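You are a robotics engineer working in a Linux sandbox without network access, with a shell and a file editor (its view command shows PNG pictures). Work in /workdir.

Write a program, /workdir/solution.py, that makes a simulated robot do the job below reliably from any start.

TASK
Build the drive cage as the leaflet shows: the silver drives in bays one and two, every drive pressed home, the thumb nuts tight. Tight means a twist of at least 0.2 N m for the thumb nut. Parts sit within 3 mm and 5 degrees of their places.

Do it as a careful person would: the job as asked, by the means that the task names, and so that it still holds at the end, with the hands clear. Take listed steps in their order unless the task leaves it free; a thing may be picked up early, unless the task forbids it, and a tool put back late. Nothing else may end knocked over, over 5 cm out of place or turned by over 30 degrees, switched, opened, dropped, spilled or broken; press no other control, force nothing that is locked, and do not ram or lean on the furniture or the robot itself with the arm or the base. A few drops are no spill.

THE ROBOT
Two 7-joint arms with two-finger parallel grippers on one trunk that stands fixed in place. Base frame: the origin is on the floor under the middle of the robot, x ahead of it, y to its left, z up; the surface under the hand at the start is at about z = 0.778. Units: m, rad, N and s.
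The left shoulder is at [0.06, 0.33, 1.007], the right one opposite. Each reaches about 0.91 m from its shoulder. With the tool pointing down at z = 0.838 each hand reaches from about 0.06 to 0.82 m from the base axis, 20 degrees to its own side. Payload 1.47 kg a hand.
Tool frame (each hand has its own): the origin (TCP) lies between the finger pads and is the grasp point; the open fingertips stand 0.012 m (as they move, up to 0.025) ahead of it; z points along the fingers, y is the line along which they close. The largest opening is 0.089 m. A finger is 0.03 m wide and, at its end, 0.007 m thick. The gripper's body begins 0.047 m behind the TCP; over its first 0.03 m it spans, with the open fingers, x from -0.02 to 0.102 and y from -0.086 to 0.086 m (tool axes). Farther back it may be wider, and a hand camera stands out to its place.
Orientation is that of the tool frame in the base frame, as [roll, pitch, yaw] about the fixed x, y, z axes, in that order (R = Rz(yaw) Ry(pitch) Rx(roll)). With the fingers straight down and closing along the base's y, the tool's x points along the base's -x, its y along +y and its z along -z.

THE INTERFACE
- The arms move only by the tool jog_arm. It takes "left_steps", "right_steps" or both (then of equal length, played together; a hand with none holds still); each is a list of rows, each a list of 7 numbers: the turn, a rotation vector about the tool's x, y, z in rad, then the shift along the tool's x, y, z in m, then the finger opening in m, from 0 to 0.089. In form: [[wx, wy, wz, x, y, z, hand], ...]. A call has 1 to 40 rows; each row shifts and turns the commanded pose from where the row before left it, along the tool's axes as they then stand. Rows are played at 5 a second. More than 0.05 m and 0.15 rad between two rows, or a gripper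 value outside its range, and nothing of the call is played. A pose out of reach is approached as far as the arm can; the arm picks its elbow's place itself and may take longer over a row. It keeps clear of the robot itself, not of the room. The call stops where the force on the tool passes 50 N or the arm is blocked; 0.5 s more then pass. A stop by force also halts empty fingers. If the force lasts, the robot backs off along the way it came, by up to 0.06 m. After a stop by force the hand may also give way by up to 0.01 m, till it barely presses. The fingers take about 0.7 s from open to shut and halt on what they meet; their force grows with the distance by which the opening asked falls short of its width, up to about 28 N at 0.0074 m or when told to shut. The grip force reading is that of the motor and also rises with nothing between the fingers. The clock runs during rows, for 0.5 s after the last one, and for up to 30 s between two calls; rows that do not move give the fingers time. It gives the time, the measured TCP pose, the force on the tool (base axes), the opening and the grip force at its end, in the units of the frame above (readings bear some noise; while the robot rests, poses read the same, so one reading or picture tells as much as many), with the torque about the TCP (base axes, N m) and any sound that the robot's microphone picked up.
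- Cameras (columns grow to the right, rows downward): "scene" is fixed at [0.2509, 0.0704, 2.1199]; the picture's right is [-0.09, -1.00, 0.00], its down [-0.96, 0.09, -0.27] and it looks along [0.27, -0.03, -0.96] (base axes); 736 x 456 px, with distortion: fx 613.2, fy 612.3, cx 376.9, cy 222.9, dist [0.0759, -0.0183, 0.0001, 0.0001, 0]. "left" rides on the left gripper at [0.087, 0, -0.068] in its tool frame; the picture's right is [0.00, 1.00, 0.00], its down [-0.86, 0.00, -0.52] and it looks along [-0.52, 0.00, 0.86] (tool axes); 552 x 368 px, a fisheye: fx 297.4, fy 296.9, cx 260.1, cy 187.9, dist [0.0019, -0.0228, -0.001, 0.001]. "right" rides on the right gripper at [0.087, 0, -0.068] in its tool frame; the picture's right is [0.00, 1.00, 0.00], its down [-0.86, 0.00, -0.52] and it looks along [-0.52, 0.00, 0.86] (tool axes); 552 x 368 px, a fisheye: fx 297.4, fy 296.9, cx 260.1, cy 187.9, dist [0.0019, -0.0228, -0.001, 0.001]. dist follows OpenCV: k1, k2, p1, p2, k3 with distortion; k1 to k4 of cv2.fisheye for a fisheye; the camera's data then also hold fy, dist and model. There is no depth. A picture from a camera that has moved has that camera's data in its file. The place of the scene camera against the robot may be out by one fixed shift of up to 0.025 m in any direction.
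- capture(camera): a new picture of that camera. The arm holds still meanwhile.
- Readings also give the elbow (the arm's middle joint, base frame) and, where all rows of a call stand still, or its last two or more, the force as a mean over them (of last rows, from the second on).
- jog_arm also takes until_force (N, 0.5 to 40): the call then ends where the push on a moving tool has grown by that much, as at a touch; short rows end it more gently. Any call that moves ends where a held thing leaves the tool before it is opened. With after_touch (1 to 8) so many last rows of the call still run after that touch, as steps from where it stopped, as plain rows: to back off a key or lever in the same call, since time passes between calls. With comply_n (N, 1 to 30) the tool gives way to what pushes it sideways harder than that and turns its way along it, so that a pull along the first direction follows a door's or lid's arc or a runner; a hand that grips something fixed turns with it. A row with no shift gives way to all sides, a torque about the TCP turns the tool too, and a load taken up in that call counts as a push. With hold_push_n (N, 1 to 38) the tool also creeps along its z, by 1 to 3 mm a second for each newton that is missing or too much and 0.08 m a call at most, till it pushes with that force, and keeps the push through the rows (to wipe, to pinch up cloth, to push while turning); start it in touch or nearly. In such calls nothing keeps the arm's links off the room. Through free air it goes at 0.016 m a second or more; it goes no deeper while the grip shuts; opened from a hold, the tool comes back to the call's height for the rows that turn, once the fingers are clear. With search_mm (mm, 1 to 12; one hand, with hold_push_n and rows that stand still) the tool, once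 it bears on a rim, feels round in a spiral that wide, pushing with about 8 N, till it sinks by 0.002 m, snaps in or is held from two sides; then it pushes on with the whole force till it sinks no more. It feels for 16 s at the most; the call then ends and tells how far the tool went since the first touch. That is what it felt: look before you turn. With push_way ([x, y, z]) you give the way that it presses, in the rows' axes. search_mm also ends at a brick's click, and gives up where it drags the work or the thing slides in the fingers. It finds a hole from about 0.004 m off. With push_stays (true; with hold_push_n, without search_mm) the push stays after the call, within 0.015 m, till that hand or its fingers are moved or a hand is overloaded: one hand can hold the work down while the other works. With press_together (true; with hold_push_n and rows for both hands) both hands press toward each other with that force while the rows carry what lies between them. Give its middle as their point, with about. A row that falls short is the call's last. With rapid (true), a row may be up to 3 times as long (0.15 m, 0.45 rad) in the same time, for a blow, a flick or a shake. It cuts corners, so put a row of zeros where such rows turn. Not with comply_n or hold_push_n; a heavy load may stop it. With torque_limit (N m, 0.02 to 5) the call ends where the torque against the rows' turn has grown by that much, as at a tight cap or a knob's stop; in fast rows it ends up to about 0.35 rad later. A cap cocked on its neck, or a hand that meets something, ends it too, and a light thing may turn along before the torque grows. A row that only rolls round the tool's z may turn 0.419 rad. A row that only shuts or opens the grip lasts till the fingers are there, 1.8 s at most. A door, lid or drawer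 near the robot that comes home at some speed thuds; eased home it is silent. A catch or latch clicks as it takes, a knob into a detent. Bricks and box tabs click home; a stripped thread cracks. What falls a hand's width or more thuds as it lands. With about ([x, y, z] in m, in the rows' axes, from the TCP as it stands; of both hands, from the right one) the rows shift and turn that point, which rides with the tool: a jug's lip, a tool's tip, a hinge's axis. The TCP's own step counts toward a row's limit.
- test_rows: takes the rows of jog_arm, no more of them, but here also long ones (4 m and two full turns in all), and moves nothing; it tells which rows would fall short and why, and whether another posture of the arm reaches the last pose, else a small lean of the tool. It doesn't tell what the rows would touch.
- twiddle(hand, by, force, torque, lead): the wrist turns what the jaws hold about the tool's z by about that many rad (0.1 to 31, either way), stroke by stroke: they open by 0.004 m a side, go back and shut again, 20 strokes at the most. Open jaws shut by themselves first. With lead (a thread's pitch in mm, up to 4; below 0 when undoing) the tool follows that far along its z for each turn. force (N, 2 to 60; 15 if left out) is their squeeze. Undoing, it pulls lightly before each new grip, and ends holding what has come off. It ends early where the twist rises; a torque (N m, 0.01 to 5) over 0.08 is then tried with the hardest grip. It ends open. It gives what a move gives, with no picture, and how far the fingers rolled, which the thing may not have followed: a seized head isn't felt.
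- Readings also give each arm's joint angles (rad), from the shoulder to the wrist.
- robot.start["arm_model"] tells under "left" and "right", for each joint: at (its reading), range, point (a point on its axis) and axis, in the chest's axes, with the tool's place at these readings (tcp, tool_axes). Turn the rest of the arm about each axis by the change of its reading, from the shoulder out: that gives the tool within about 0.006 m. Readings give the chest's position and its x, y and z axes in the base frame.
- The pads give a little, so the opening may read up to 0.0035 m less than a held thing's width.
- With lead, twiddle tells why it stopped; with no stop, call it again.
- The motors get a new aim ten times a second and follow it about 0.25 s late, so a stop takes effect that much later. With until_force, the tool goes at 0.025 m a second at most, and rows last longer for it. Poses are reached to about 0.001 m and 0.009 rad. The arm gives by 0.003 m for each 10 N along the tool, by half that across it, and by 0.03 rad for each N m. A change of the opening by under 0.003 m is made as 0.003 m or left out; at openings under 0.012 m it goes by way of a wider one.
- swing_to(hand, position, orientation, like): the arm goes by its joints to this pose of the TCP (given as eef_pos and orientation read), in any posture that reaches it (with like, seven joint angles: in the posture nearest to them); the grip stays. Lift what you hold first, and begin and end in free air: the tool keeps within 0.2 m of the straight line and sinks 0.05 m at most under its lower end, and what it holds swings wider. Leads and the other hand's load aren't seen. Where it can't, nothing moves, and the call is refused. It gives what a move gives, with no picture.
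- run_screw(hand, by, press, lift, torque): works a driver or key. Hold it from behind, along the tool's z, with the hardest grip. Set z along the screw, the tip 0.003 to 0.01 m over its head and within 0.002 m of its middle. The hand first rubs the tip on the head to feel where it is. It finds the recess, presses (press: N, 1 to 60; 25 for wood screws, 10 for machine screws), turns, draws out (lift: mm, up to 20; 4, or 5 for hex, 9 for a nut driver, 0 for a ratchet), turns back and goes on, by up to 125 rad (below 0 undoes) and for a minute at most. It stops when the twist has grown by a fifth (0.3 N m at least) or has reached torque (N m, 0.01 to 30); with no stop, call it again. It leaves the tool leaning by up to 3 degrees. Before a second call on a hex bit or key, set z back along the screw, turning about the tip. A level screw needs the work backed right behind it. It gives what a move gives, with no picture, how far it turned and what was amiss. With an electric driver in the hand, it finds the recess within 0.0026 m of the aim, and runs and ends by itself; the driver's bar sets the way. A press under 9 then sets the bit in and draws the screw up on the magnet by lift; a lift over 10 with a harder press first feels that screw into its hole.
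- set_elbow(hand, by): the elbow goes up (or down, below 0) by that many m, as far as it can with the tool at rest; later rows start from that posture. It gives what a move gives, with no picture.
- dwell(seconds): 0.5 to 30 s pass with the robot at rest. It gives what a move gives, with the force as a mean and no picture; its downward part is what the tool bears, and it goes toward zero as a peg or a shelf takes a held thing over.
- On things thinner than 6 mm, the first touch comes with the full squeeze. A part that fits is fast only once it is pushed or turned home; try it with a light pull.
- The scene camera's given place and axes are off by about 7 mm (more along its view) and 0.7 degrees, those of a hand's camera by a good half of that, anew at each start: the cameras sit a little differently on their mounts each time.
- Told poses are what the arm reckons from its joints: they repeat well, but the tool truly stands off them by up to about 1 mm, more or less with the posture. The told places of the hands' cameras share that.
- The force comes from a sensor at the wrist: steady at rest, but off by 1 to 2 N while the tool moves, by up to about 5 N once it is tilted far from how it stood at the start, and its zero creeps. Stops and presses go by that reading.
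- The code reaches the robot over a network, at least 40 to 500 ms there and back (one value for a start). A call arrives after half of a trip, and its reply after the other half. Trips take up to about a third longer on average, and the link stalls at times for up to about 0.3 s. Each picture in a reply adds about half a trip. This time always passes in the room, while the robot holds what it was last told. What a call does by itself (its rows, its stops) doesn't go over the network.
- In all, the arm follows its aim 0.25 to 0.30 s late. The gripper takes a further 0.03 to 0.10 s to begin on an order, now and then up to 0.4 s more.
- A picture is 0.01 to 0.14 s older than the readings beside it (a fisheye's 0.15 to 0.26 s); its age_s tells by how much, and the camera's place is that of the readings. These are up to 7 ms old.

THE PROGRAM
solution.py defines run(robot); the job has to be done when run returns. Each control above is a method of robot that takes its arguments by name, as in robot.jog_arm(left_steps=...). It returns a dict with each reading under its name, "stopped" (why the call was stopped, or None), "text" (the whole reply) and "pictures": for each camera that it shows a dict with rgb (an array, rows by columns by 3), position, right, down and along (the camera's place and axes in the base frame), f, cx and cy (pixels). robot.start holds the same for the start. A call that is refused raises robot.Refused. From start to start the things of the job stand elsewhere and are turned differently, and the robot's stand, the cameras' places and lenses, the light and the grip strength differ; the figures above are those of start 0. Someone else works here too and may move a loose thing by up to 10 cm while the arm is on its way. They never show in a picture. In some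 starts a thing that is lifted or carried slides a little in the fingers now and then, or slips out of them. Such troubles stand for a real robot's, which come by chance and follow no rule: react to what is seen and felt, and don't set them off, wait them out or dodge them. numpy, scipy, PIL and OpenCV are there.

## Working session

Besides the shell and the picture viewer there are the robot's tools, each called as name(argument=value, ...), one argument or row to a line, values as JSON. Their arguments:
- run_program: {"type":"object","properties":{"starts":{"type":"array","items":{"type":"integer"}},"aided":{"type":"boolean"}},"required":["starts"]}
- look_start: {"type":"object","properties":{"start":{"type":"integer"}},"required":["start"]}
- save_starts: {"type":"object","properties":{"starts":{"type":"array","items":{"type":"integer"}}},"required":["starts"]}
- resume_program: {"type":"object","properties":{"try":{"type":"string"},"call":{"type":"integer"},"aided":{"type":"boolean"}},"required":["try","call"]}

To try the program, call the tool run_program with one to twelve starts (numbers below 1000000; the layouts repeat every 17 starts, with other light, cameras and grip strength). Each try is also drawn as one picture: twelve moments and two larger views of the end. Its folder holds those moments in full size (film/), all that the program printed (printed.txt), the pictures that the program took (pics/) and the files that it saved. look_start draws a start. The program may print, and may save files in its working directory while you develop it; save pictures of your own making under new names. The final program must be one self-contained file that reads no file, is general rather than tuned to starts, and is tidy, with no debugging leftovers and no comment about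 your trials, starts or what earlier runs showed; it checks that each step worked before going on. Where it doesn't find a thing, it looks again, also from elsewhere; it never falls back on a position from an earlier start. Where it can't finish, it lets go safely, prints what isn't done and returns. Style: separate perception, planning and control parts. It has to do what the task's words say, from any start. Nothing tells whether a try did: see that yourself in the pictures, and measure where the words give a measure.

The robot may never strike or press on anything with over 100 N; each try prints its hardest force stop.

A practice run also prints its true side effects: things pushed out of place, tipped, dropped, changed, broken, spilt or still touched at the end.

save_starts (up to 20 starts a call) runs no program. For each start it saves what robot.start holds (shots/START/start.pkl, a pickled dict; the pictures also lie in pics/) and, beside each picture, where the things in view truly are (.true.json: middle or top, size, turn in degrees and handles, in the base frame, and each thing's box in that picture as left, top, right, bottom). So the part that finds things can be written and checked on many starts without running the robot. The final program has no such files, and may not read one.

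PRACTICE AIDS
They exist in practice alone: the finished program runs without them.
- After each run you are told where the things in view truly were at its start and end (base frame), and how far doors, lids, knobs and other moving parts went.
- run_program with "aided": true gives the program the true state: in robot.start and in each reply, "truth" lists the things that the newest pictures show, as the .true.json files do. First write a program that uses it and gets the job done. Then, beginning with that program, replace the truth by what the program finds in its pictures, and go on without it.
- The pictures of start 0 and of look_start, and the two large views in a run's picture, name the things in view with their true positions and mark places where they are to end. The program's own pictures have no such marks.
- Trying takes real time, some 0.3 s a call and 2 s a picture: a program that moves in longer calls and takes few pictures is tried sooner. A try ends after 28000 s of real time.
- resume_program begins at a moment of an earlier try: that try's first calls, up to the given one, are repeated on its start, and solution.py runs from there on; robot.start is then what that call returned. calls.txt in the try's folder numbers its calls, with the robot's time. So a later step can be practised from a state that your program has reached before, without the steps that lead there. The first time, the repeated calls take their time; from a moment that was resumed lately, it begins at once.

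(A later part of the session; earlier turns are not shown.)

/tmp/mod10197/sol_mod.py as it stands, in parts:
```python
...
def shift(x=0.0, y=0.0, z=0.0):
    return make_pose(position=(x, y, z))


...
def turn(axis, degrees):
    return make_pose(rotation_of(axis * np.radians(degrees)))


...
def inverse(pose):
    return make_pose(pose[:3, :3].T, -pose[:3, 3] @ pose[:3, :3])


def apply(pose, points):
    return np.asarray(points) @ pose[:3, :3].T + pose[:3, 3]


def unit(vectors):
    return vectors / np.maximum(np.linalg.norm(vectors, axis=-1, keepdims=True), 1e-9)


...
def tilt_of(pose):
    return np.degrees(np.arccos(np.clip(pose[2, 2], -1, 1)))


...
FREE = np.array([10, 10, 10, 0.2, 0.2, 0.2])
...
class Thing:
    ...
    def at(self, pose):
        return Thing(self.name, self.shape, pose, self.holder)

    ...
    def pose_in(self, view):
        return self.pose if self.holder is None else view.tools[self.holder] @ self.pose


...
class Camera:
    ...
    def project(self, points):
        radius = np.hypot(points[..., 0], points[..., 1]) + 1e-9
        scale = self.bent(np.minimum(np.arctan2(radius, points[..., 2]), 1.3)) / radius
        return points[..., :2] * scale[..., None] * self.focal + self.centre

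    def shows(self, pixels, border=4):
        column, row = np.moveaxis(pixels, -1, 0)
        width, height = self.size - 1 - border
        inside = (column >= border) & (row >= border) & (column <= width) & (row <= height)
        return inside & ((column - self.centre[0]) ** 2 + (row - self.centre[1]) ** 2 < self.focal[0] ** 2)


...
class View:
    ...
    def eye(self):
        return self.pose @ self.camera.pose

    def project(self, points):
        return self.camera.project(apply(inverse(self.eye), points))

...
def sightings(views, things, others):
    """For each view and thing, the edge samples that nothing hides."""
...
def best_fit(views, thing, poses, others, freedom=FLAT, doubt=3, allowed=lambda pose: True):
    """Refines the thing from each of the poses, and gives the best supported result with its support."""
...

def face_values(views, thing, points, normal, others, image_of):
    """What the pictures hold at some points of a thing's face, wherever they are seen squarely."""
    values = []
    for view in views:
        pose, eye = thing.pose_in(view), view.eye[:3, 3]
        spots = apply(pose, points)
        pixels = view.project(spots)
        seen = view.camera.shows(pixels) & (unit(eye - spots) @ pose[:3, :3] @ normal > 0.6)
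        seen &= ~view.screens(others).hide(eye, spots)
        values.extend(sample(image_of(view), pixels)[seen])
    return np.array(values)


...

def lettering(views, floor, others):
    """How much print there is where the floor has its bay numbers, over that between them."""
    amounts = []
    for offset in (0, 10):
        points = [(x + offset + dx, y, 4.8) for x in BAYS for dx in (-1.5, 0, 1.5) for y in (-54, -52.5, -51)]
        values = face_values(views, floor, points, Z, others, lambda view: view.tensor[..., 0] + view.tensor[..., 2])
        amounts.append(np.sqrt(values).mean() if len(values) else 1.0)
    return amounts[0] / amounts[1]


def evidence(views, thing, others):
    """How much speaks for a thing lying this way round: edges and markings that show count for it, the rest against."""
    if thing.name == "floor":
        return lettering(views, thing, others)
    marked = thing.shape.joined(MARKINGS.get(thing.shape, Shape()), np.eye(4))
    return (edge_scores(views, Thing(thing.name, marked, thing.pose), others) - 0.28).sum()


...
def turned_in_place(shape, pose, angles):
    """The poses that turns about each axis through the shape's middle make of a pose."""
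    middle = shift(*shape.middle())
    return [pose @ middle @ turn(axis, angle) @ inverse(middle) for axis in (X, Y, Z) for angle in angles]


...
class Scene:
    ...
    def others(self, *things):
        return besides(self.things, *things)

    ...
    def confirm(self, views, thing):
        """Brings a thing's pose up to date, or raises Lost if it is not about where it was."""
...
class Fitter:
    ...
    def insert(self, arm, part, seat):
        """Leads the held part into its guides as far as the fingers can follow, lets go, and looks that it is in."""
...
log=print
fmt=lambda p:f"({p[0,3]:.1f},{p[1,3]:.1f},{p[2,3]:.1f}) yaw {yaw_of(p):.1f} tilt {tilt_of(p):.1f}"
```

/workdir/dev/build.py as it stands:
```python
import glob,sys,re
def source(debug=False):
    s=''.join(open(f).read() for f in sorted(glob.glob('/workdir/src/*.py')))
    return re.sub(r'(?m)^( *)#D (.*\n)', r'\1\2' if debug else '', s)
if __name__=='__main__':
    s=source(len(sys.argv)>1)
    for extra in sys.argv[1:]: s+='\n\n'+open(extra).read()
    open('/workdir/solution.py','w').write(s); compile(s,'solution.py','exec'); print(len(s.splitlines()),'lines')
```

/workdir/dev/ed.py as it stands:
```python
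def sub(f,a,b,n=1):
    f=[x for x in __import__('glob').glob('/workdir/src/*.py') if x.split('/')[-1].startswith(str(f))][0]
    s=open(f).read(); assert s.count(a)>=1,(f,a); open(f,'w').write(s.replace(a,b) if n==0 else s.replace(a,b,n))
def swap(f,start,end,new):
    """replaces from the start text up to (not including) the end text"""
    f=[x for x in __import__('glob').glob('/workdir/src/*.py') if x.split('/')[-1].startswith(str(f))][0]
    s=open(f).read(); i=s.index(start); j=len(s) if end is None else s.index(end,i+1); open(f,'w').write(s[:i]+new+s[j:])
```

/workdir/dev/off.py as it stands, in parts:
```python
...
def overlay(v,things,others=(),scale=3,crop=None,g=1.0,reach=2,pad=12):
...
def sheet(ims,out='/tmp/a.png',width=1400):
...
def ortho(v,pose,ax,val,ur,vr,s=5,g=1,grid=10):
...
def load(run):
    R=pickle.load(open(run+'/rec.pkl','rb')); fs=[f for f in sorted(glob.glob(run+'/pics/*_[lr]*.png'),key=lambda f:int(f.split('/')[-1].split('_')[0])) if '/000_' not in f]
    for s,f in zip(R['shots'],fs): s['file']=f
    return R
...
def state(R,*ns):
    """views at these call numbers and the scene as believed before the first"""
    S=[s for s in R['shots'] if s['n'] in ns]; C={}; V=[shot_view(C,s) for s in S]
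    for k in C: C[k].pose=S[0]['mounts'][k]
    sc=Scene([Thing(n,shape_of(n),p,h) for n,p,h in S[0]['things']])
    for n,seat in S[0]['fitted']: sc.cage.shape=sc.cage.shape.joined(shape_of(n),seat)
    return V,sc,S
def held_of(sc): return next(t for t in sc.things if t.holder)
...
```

View /tmp/a.png

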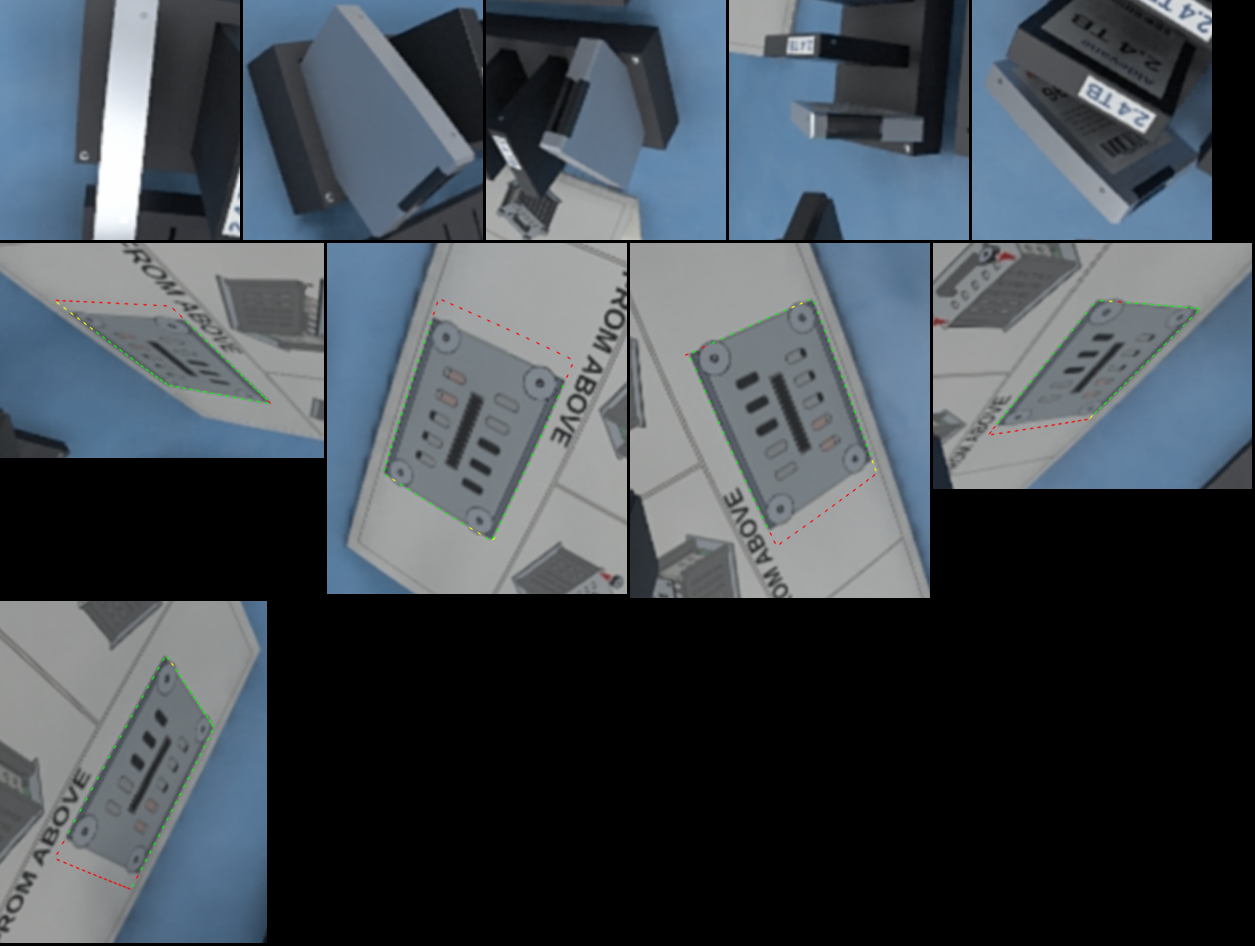

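```bash
cd /workdir && grep -E "^\[(908|964) " runs/041_start105/log.txt | grep -E "way|FOUND" | cut -c1-110; cat > /tmp/t4.py <<'E'
import sys; sys.path.insert(0,'/workdir/dev')
from off import *
R=load('runs/041_start105')
c=[c for c in R['locates'] if c['ns'][-1]==908][0]
V,sc,S=state(R,*c['ns']); th=sc.things[c['index']]
V2,sc2,S2=state(R,[s['n'] for s in R['shots'] if s['n']>908][0]); th2=sc2.things[c['index']]
ims=[overlay(v,[th2],sc2.others(th2),scale=1.8,pad=8,g=0.7) for v in V if sightings([v],[th2],sc2.others(th2))][:10]
sheet(ims,width=1300)
E
python3 /tmp/t4.py
```

```text
[908 2333s]    way black drive (528.7,-46.9,7.3) yaw -55.5 tilt 90.4 332.7
[908 2333s]    way black drive (538.6,52.7,6.2) yaw -83.5 tilt 89.3 320.1
[908 2333s]    way black drive (538.6,52.6,6.2) yaw 89.9 tilt 89.2 93.9
[908 2333s]    way black drive (528.8,-46.9,7.5) yaw 65.5 tilt 90.5 112.1
[908 2333s] FOUND black drive (528.7,-46.9,7.4) yaw -91.8 tilt 90.0 ('middle', array([533.6,   2.9,   7.4]), '
[964 2507s]    way black drive (437.9,251.2,6.6) yaw -131.2 tilt 89.3 534.6
[964 2507s]    way black drive (360.7,187.5,7.7) yaw -127.2 tilt 90.6 504.8
[964 2507s]    way black drive (360.7,187.5,7.7) yaw 47.3 tilt 90.6 215.3
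[964 2507s]    way black drive (437.9,251.2,6.6) yaw 48.8 tilt 89.3 203.3
[964 2507s] FOUND black drive (360.7,187.5,7.4) yaw -134.7 tilt 90.0 ('middle', array([399.3, 219.3,   7.4]), 
[964 2507s]   no way left (399.3,219.3,59.3) yaw -140.5 tilt 180.0
```

View /tmp/a.png

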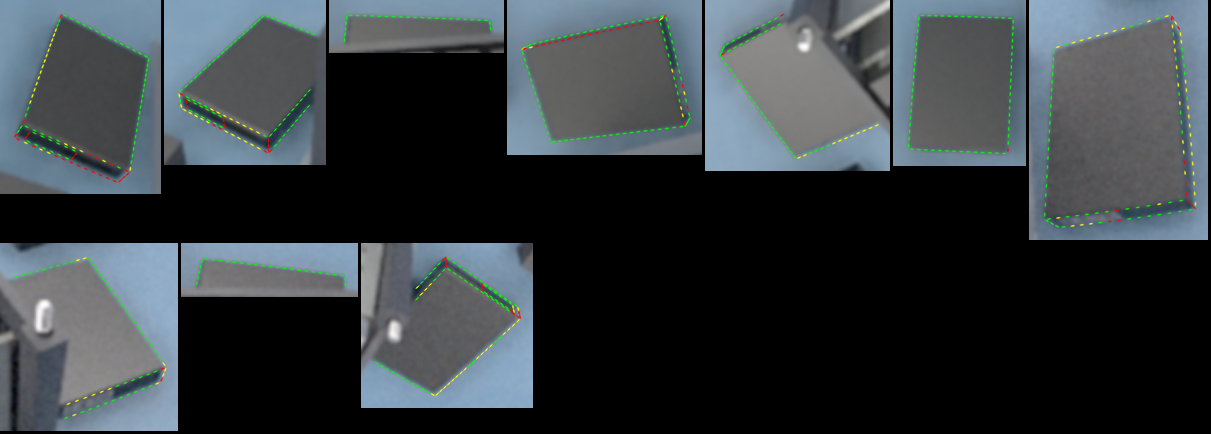

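```bash
cd /workdir && cat > /tmp/t5.py <<'E'
import sys; sys.path.insert(0,'/workdir/dev')
from off import *
import sol_mod as M
R=load('runs/041_start105')
ns=[s['n'] for s in R['shots'] if 973<=s['n']<=1000]; print(ns)
ims=[]
V,sc,S=state(R,*ns[:2]); th=held_of(sc); sc.confirm(V,th)
for v in V:
    P=th.pose_in(v); e=apply(inverse(P),v.eye[:3,3]); print(e)
    if e[2]>110: ims.append(ortho(v,P@turn(X,180)@shift(z=-100)@turn(Z,90),'z',0,(-40,40),(-12,12),s=7))
R=load('runs/041_start121')
c=[c for c in R['locates'] if c['ns'][-1]==1031][0]
V,sc,S=state(R,*c['ns']); th=sc.things[c['index']]
ways=[shift(606,387,56)@turn(Z,yaw)@turn(X,a)@shift(z=-50) for yaw in (90,-90) for a in (115,-115)]
for w in ways:
    p,s=best_fit(V,th,[w],sc.others(th),FREE); print(fmt(p),s)
p,s=best_fit(V,th,ways,sc.others(th),FREE)
for v in V:
    e=unit(apply(inverse(p),v.eye[:3,3]))
    if e[2]<-0.5 and v.camera.shows(v.project(p[:3,3][None]))[0]: ims.append(ortho(v,p@turn(Z,90),'z',0,(-40,40),(-12,12),s=7))
sheet(ims,width=1200)
E
python3 /tmp/t5.py
```

```text
[977, 978, 993, 994, 996, 997]
  confirm black drive 0.49 [ 0.76  0.16  0.28  0.38 -0.76  0.25]
[  0.41  83.72 216.79]
[-81.08   1.55 -32.49]
(560.7,386.6,76.6) yaw 89.8 tilt 114.6 0.5483786840531333
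(651.1,386.8,76.2) yaw 90.0 tilt 114.8 0.1404546228814003
(651.1,386.7,76.3) yaw -90.1 tilt 114.5 0.15231260015504425
(560.9,386.4,76.5) yaw -90.1 tilt 114.6 0.6192577086835868
```

View /tmp/a.png

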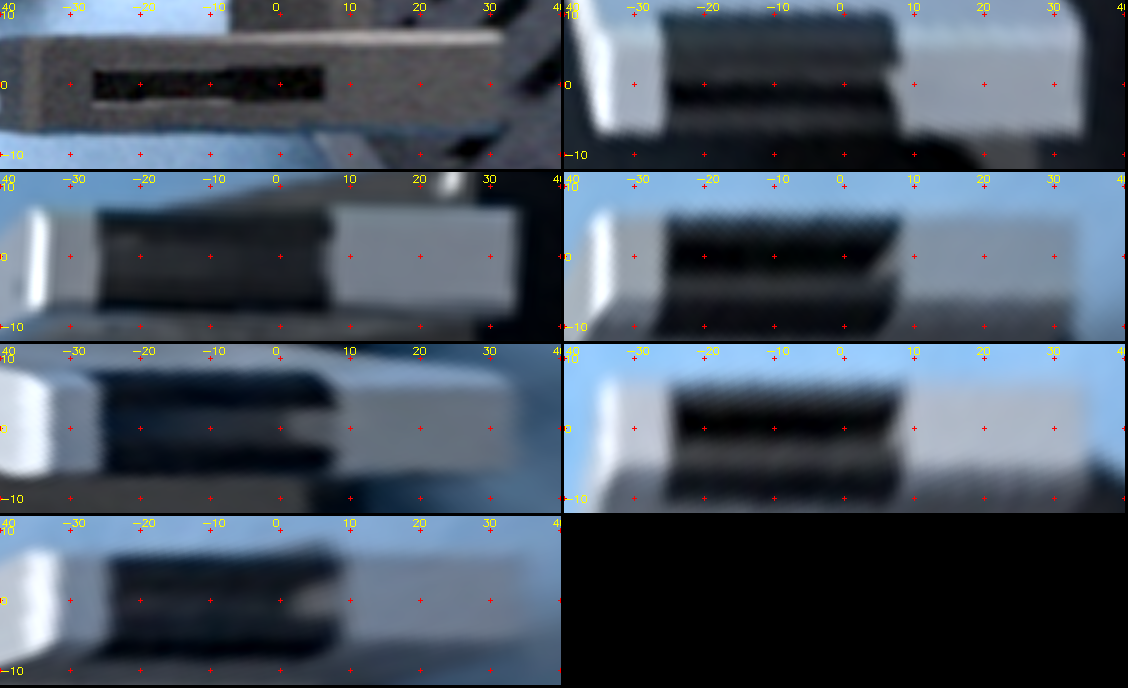

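```bash
cd /workdir && cp -r src /tmp/src_v7 && cat dev/ed.py && cat > /tmp/e1.py <<'E'
import sys; sys.path.insert(0,'/workdir/dev')
from ed import *
sub('30','''unit(eye - spots) @ pose[:3, :3] @ normal > 0.6)''','''unit(eye - spots) @ pose[:3, :3] @ normal > squarely)''')
sub('30','''def face_values(views, thing, points, normal, others, image_of):
    """What the pictures hold at some points of a thing's face, wherever they are seen squarely."""''','''def face_values(views, thing, points, normal, others, image_of, squarely=0.6):
    """What the pictures hold at some points of a thing's face, wherever they are seen squarely enough."""''')
sub('30','''def lettering(''','''def end_contrast(views, drive, others):
    """How plainly a drive shows a light label on its top and a dark connector on its underside."""
    total = 0.0
    for view, (height, face) in itertools.product(views, ((100, Z), (0, -Z))):
        strips = [[(x, first + y, height) for x in (-1.5, 1.5) for y in range(0, 21, 4)] for first in (-22, 11)]
        patch, plain = (face_values([view], drive, strip, face, others, lambda view: view.image, 0.3)
                        for strip in strips)
        if min(len(patch), len(plain)) > 5:
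            total += face[2] * np.clip(np.log((patch.mean() + 0.02) / (plain.mean() + 0.02)), -0.3, 0.3)
    return total


def lettering(''')
E
python3 /tmp/e1.py; cat > /tmp/t6.py <<'E'
import sys; sys.path.insert(0,'/workdir/dev')
from off import *
import sol_mod as M
def one(job):
    run,k=job; R=load(run); c=R['locates'][k]
    S0=[s for s in R['shots'] if s['n']==c['ns'][0]][0]
    if 'drive' not in S0['things'][c['index']][0]: return
    nxt=[s for s in R['shots'] if s['n']>c['ns'][-1]]
    if not nxt: return
    V,sc,S=state(R,*c['ns']); th=sc.things[c['index']]; 
    if len(nxt[0]['things'])!=len(sc.things) or nxt[0]['things'][c['index']][2]: return
    pose=nxt[0]['things'][c['index']][1]; oth=sc.others(th); out=[]
    for w in [pose,*turned_in_place(th.shape,pose,[180])]:
        p,s=best_fit(V,th,[w],oth,FREE); out.append('%.2f %4.0f %5.2f |'%(s,evidence(V,th.at(p),oth),end_contrast(V,th.at(p),oth)))
    return ' '.join([run[5:].replace('start',''),str(c['ns'][-1]),th.name[:6],'t%.0f'%tilt_of(pose),*out])
jobs=[]
for run in sorted(glob.glob('runs/03[3-9]*')+glob.glob('runs/04*')):
    if not os.path.exists(run+'/rec.pkl'): continue
    for k,c in enumerate(pickle.load(open(run+'/rec.pkl','rb')).get('locates',[])):
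        if not (len(c['ns'])<4 or c['ns'][0]<40 or len(c['ns'])>15 or c['ns'][-1]-c['ns'][0]>90) and c['ns'][-1]<1290: jobs.append((run,k))
import multiprocessing
with multiprocessing.Pool(2) as P:
    for r in P.imap(one,jobs):
        if r: print(r,flush=True)
E
timeout 560 python3 /tmp/t6.py
```

```text
def sub(f,a,b,n=1):
    f=[x for x in __import__('glob').glob('/workdir/src/*.py') if x.split('/')[-1].startswith(str(f))][0]
    s=open(f).read(); assert s.count(a)>=1,(f,a); open(f,'w').write(s.replace(a,b) if n==0 else s.replace(a,b,n))
def swap(f,start,end,new):
    """replaces from the start text up to (not including) the end text"""
    f=[x for x in __import__('glob').glob('/workdir/src/*.py') if x.split('/')[-1].startswith(str(f))][0]
    s=open(f).read(); i=s.index(start); j=len(s) if end is None else s.index(end,i+1); open(f,'w').write(s[:i]+new+s[j:])
035_57 640 silver t176 0.65  244  0.12 | 0.60  322  0.21 | 0.53  118 -0.12 | 0.62  187 -0.21 |
040_1 549 silver t0 0.53  414  0.16 | 0.55  316  0.22 | 0.53  255 -0.16 | 0.47  153 -0.22 |
040_1 687 black  t0 0.66  723  4.20 | 0.58  499  4.20 | 0.52  320 -4.20 | 0.47  193 -4.20 |
040_10 672 silver t180 0.64  393  1.75 | 0.52  258  1.43 | 0.47  251 -1.75 | 0.51  189 -1.35 |
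040_10 794 black  t0 0.67  417  2.70 | 0.59  302  2.70 | 0.53  199 -2.70 | 0.48  127 -2.70 |
040_10 885 black  t90 0.73  658  0.30 | 0.68  601  0.10 | 0.58  429 -0.30 | 0.59  393 -0.09 |
040_12 416 black  t0 0.60  332  3.30 | 0.56  244  3.30 | 0.49  149 -3.30 | 0.42   53 -3.30 |
040_12 470 black  t0 0.58  343  3.00 | 0.52  253  3.00 | 0.45  150 -3.00 | 0.42   83 -3.00 |
040_12 558 black  t1 0.56  199  2.10 | 0.50  126  2.10 | 0.45   75 -2.10 | 0.39   15 -2.10 |
040_14 603 silver t90 0.55  293  1.50 | 0.50  219  1.37 | 0.48  224 -1.50 | 0.49  199 -1.35 |
040_14 692 black  t1 0.59  257  2.70 | 0.56  206  2.70 | 0.46  104 -2.70 | 0.40   29 -2.70 |
040_14 745 black  t1 0.60  312  3.30 | 0.55  222  3.30 | 0.48  135 -3.30 | 0.41   38 -3.30 |
040_6 492 black  t92 0.44  130  0.18 | 0.46  134  0.04 | 0.30  -35  0.00 | 0.29  -70  0.00 |
040_6 538 black  t93 0.40   79  0.03 | 0.40   79  0.03 | 0.26 -116 -0.02 | 0.23 -141 -0.10 |
040_8 536 silver t0 0.62  723  0.08 | 0.63  511  0.14 | 0.56  349 -0.12 | 0.48  201 -0.14 |
040_8 700 black  t0 0.65  392  3.30 | 0.60  273  3.30 | 0.55  201 -3.30 | 0.48  117 -3.30 |
041_100 430 black  t87 0.73  630  1.20 | 0.61  485  0.27 | 0.66  394 -1.20 | 0.66  373 -0.26 |
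041_101 438 black  t90 0.57  311  1.20 | 0.51  255 -0.14 | 0.46  209 -1.20 | 0.47  165  0.02 |
041_102 499 black  t0 0.62  421  3.00 | 0.57  326  3.00 | 0.49  203 -3.00 | 0.45  127 -3.00 |
041_105 798 black  t0 0.64  456  3.30 | 0.56  315  3.30 | 0.50  200 -3.30 | 0.45  112 -3.30 |
041_105 908 black  t90 0.65  327  0.25 | 0.65  313  0.97 | 0.42   87 -0.34 | 0.42  103 -0.83 |
041_105 964 black  t90 0.72  504  0.84 | 0.72  534  1.09 | 0.46  204 -0.83 | 0.47  216 -1.09 |
041_105 1054 black  t175 0.46  133  3.64 | 0.37   22  2.22 | 0.42  132 -3.60 | 0.50  124 -2.26 |
041_105 1104 black  t172 0.35   39 -0.96 | 0.33   43 -0.85 | 0.33   -6  1.05 | 0.31   26  1.22 |
041_105 1241 black  t168 0.45  119 -1.99 | 0.41  144 -3.74 | 0.34  -11  1.98 | 0.41  120  3.73 |
041_113 482 silver t0 0.59  481 -0.06 | 0.60  353 -0.12 | 0.53  230  0.06 | 0.47  138  0.12 |
041_121 1031 silver t24 0.69   52  0.00 | 0.68   34  0.00 | 0.60   32  0.00 | 0.72   58  0.00 |
041_121 1127 silver t156 0.29    2 -0.47 | 0.27  -14  0.70 | 0.29    6  0.43 | 0.28  -16 -0.70 |
041_121 1275 silver t90 0.61   93  0.00 | 0.61   93  0.00 | 0.47   59  0.00 | 0.45   56  0.00 |
```

```bash
cd /workdir && cat > /tmp/e1.py <<'E'
import sys; sys.path.insert(0,'/workdir/dev')
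from ed import *
swap('30','def end_contrast','def lettering(','''def end_contrast(views, drive, others):
    """How plainly a drive shows its light top label and its dark connector, each beside a plain stretch."""
    total, stretches = 0.0, (range(-24, -9, 3), range(10, 25, 3), range(28, 34))
    for view, (height, face) in itertools.product(views, ((100, Z), (0, -Z))):
        strips = [face_values([view], drive, list(itertools.product((-1.5, 1.5), stretch, [height])), face, others,
                              lambda view: view.image, 0.3) for stretch in stretches]
        if min(map(len, strips)) > 5:
            patch, plain, end = (np.log(strip.mean() + 0.02) for strip in strips)
            total += np.clip(face[2] * (patch - end) - abs(plain - end), -0.3, 0.3)
    return total


''')
E
python3 /tmp/e1.py; timeout 560 python3 /tmp/t6.py
```

```text
035_57 640 silver t176 0.65  244 -0.04 | 0.60  322  0.12 | 0.53  118 -0.92 | 0.62  187 -0.46 |
040_1 549 silver t0 0.53  414 -0.07 | 0.55  316 -0.60 | 0.53  255 -0.38 | 0.47  153 -1.36 |
040_1 687 black  t0 0.66  723  4.00 | 0.58  499 -0.66 | 0.52  320 -4.20 | 0.47  193 -4.20 |
040_10 672 silver t180 0.64  393  1.50 | 0.52  258 -2.40 | 0.47  251 -1.81 | 0.51  189 -1.69 |
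040_10 794 black  t0 0.67  417  2.70 | 0.59  302 -0.14 | 0.53  199 -2.70 | 0.48  127 -2.70 |
040_10 885 black  t90 0.73  658  0.30 | 0.68  601 -0.30 | 0.58  429 -0.30 | 0.59  393 -0.30 |
040_12 416 black  t0 0.60  332  3.30 | 0.56  244 -0.20 | 0.49  149 -3.30 | 0.42   53 -3.30 |
040_12 470 black  t0 0.58  343  3.00 | 0.52  253 -0.68 | 0.45  150 -3.00 | 0.42   83 -3.00 |
040_12 558 black  t1 0.56  199  2.10 | 0.50  126  0.12 | 0.45   75 -2.10 | 0.39   15 -2.10 |
040_14 603 silver t90 0.55  293  1.50 | 0.50  219 -1.50 | 0.48  224 -1.50 | 0.49  199 -1.50 |
040_14 692 black  t1 0.59  257  2.70 | 0.56  206 -0.17 | 0.46  104 -2.70 | 0.40   29 -2.70 |
040_14 745 black  t1 0.60  312  3.30 | 0.55  222 -0.63 | 0.48  135 -3.30 | 0.41   38 -3.30 |
040_6 492 black  t92 0.44  130  0.02 | 0.46  134 -0.43 | 0.30  -35  0.00 | 0.29  -70  0.00 |
040_6 538 black  t93 0.40   79  0.02 | 0.40   79  0.02 | 0.26 -116 -0.03 | 0.23 -141 -0.18 |
040_8 536 silver t0 0.62  723 -0.38 | 0.63  511 -0.51 | 0.56  349 -0.36 | 0.48  201 -1.45 |
040_8 700 black  t0 0.65  392  3.30 | 0.60  273 -0.51 | 0.55  201 -3.30 | 0.48  117 -3.30 |
041_100 430 black  t87 0.73  630  0.48 | 0.61  485 -0.33 | 0.66  394 -0.60 | 0.66  373 -0.47 |
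041_101 438 black  t90 0.57  311  0.59 | 0.51  255 -1.20 | 0.46  209 -0.90 | 0.47  165 -1.01 |
041_102 499 black  t0 0.62  421  3.00 | 0.57  326 -1.37 | 0.49  203 -3.00 | 0.45  127 -3.00 |
041_105 798 black  t0 0.64  456  3.30 | 0.56  315 -0.57 | 0.50  200 -3.30 | 0.45  112 -3.30 |
041_105 908 black  t90 0.65  327 -0.50 | 0.65  313  0.27 | 0.42   87 -0.30 | 0.42  103 -1.20 |
041_105 964 black  t90 0.72  504 -0.22 | 0.72  534  1.02 | 0.46  204 -1.06 | 0.47  216 -1.12 |
041_105 1054 black  t175 0.46  133  3.51 | 0.37   22 -3.72 | 0.42  132 -3.70 | 0.50  124 -3.66 |
041_105 1104 black  t172 0.35   39 -2.21 | 0.33   43 -1.45 | 0.33   -6 -0.65 | 0.31   26 -0.52 |
041_105 1241 black  t168 0.45  119 -3.39 | 0.41  144 -3.68 | 0.34  -11 -3.47 | 0.41  120  3.45 |
041_113 482 silver t0 0.59  481 -0.28 | 0.60  353 -0.56 | 0.53  230 -0.19 | 0.47  138 -0.91 |
041_121 1031 silver t24 0.69   52  0.00 | 0.68   34  0.00 | 0.60   32  0.00 | 0.72   58  0.00 |
041_121 1127 silver t156 0.29    2 -1.00 | 0.27  -14  0.09 | 0.29    6 -1.28 | 0.28  -16 -2.20 |
041_121 1275 silver t90 0.61   93  0.00 | 0.61   93  0.00 | 0.47   59  0.00 | 0.45   56  0.00 |
```

```bash
cd /workdir && cat src/00_geometry.py | sed -n 20,190p
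```

```text
    """A step could not be done, or did not work."""


class Lost(Trouble):
    """A thing is not where it was thought to be."""

    def __init__(self, thing, how):
        super().__init__(f"the {thing.name} {how}")
        self.thing = thing


def by_cost(options):
    """The choices in pairs of a cost and a choice, the cheapest first."""
    return [choice for _, choice in sorted(options, key=lambda option: option[0])]


def cheapest(options):
    return next(iter(by_cost(options)), None)


# ----------------------------------------------------------------------------
# Geometry
# ----------------------------------------------------------------------------

def make_pose(rotation=np.eye(3), position=(0, 0, 0)):
    pose = np.eye(4)
    pose[:3, :3], pose[:3, 3] = rotation, position
    return pose


def shift(x=0.0, y=0.0, z=0.0):
    return make_pose(position=(x, y, z))


def rotation_of(vector):
    return cv2.Rodrigues(np.array(vector, float))[0]


def turn(axis, degrees):
    return make_pose(rotation_of(axis * np.radians(degrees)))


def nudge(change):
    """The pose given by three shifts and a rotation vector."""
    return make_pose(rotation_of(change[3:]), change[:3])


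def inverse(pose):
    return make_pose(pose[:3, :3].T, -pose[:3, 3] @ pose[:3, :3])


def apply(pose, points):
    return np.asarray(points) @ pose[:3, :3].T + pose[:3, 3]


def unit(vectors):
    return vectors / np.maximum(np.linalg.norm(vectors, axis=-1, keepdims=True), 1e-9)


def difference(start, end):
    """The shift and rotation vector that lead from one pose to another, in the first one's axes."""
    step = inverse(start) @ end
    return np.r_[step[:3, 3], Rotation.from_matrix(step[:3, :3]).as_rotvec()]


def apart(first, second):
    """How far two poses differ, in mm and degrees."""
    change = difference(first, second)
    return np.linalg.norm(change[:3]), np.degrees(np.linalg.norm(change[3:]))


def is_near(first, second, distance, degrees):
    return bool((np.array(apart(first, second)) < (distance, degrees)).all())


def yaw_of(pose):
    return np.degrees(np.arctan2(pose[1, 0], pose[0, 0]))


def tilt_of(pose):
    return np.degrees(np.arccos(np.clip(pose[2, 2], -1, 1)))


def lean_of(tool):
    """How far the fingers are from pointing straight down."""
    return 180 - tilt_of(tool)


def at_height(pose, height):
    return shift(z=height - pose[2, 3]) @ pose


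def raised(pose, height):
    return shift(z=height) @ pose


def drawn_back(pose, distance):
    return pose @ shift(z=-distance)


def spins(step, span=360):
    """Turns about the vertical, so many degrees apart."""
    return [turn(Z, yaw) for yaw in np.arange(0, span, step)]


def tool_pose(position, heading=0.0):
    """Fingers down, and the camera side toward the heading."""
    return shift(*position) @ turn(Z, heading) @ turn(X, 180)


class Boxes:
    """A set of boxes, each with a pose and three half sizes."""

    CORNERS = np.array(list(itertools.product((-1, 1), repeat=3)))

    def __init__(self, poses=(), halves=()):
        self.poses = np.reshape(poses, (-1, 4, 4))
        self.halves = np.reshape(halves, (-1, 3))

    @staticmethod
    def spanning(*spans):
        """Boxes along the axes, each given as its x, y and z ranges."""
        spans = np.sort(np.array(spans, float), axis=2)
        return Boxes([shift(*middle) for middle in spans.mean(2)], np.diff(spans, axis=2) / 2)

    def __add__(self, other):
        return Boxes(np.r_[self.poses, other.poses], np.r_[self.halves, other.halves])

    def moved(self, poses):
        """The boxes at one pose, or at each of several."""
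        poses = np.reshape(poses, (-1, 1, 4, 4))
        return Boxes(poses @ self.poses, np.tile(self.halves, (len(poses), 1)))

    def grown(self, margin):
        return Boxes(self.poses, np.maximum(self.halves + margin, 0.05))

    def corners(self):
        local = self.halves[:, None] * self.CORNERS
        return local @ self.poses[:, :3, :3].transpose(0, 2, 1) + self.poses[:, None, :3, 3]

    def local(self, points):
        """The points in each box's frame, as boxes by axes by points."""
        return self.poses[:, :3, :3].transpose(0, 2, 1) @ (np.reshape(points, (-1, 3)).T - self.poses[:, :3, 3:])

    def distances(self, points):
        """From each box to each point."""
        return np.linalg.norm(np.maximum(np.abs(self.local(points)) - self.halves[..., None], 0), axis=1)

    def hide(self, eye, points):
        """Which of the points lie behind a box as seen from the eye."""
        start = self.local(eye)
        way = self.local(points) - start
        way[np.abs(way) < 1e-9] = 1e-9
        middle, reach = -start / way, self.halves[..., None] / np.abs(way)
        enter, leave = (middle - reach).max(1), (middle + reach).min(1)
        return ((enter < leave) & (enter > 0) & (enter < 1)).any(0)

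    def gap(self, other, enough=40.0):
        """The clearance to other boxes by separating axes; below zero they overlap."""
        theirs, mine = np.nonzero(other.distances(self.poses[:, :3, 3]) < np.linalg.norm(self.halves, axis=1) + enough)
        if not len(mine):
            return enough
        first = self.poses[mine, :3, :3].transpose(0, 2, 1)
        second = other.poses[theirs, :3, :3].transpose(0, 2, 1)
        crossed = np.cross(first[:, :, None], second[:, None]).reshape(-1, 9, 3)
        axes = np.concatenate([first, second, unit(crossed + 1e-6 * first[:, :1])], axis=1)
        extents = np.concatenate([first * self.halves[mine, :, None],
                                  second * other.halves[theirs, :, None]], axis=1)
        between = other.poses[theirs, :3, 3:] - self.poses[mine, :3, 3:]
        gaps = np.abs(axes @ between)[..., 0] - np.abs(axes @ extents.transpose(0, 2, 1)).sum(2)
        return min(enough, gaps.max(1).min())
```

```bash
cd /workdir && cat dev/sur.py; (timeout 570 python3 dev/loc.py other '041_*' > /tmp/loc_before.txt 2>&1; wc -l /tmp/loc_before.txt)
```

```text
"""replays the surveys of runs"""
import sys; sys.path.insert(0,'/workdir/dev')
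from off import *
import sol_mod as M
def one(run):
    R=load(run); S=[s for s in R['shots'] if not s['things']]; C={}; V=[shot_view(C,s) for s in S]; L=[]; M.log=lambda *a:L.append(a)
    sv=Survey(V,60); T=sv.itemised(); old=next(s['things'] for s in R['shots'] if s['things'])
    worst=max(((min((apart(t.pose@s,p)[0]+apart(t.pose@s,p)[1]*(t.name not in('nut','leaflet','stand')) for n,p,_ in old if n==t.name for s in (spins(180) if 'rack' in t.name or t.name in('divider','cover') else [np.eye(4)])),default=999),t.name) for t in T))
    W=[a for a in L if a[0]=='   way']; m=[(a[1][:2],sorted([float(a[3]),float(b[3])])[::-1]) for a,b in zip(W[::2],W[1::2])]
    return f"{run[5:]} {sv.missing()} worst {worst[0]:.1f} {worst[1]} nuts {[a[3] for a in L if a[:2]==('survey','nut')]} "+' '.join(f'{n}:{x:.0f}/{y:.0f}' if n!='fl' else f'fl:{x}/{y}' for n,(x,y) in m)
with multiprocessing.Pool(2) as P:
    for r in P.imap(one,[r for r in sorted(sum((glob.glob('runs/'+g) for g in sys.argv[1:]),[])) if os.path.exists(r+'/rec.pkl')]): print(r.replace("'",''),flush=True)
55 /tmp/loc_before.txt
```

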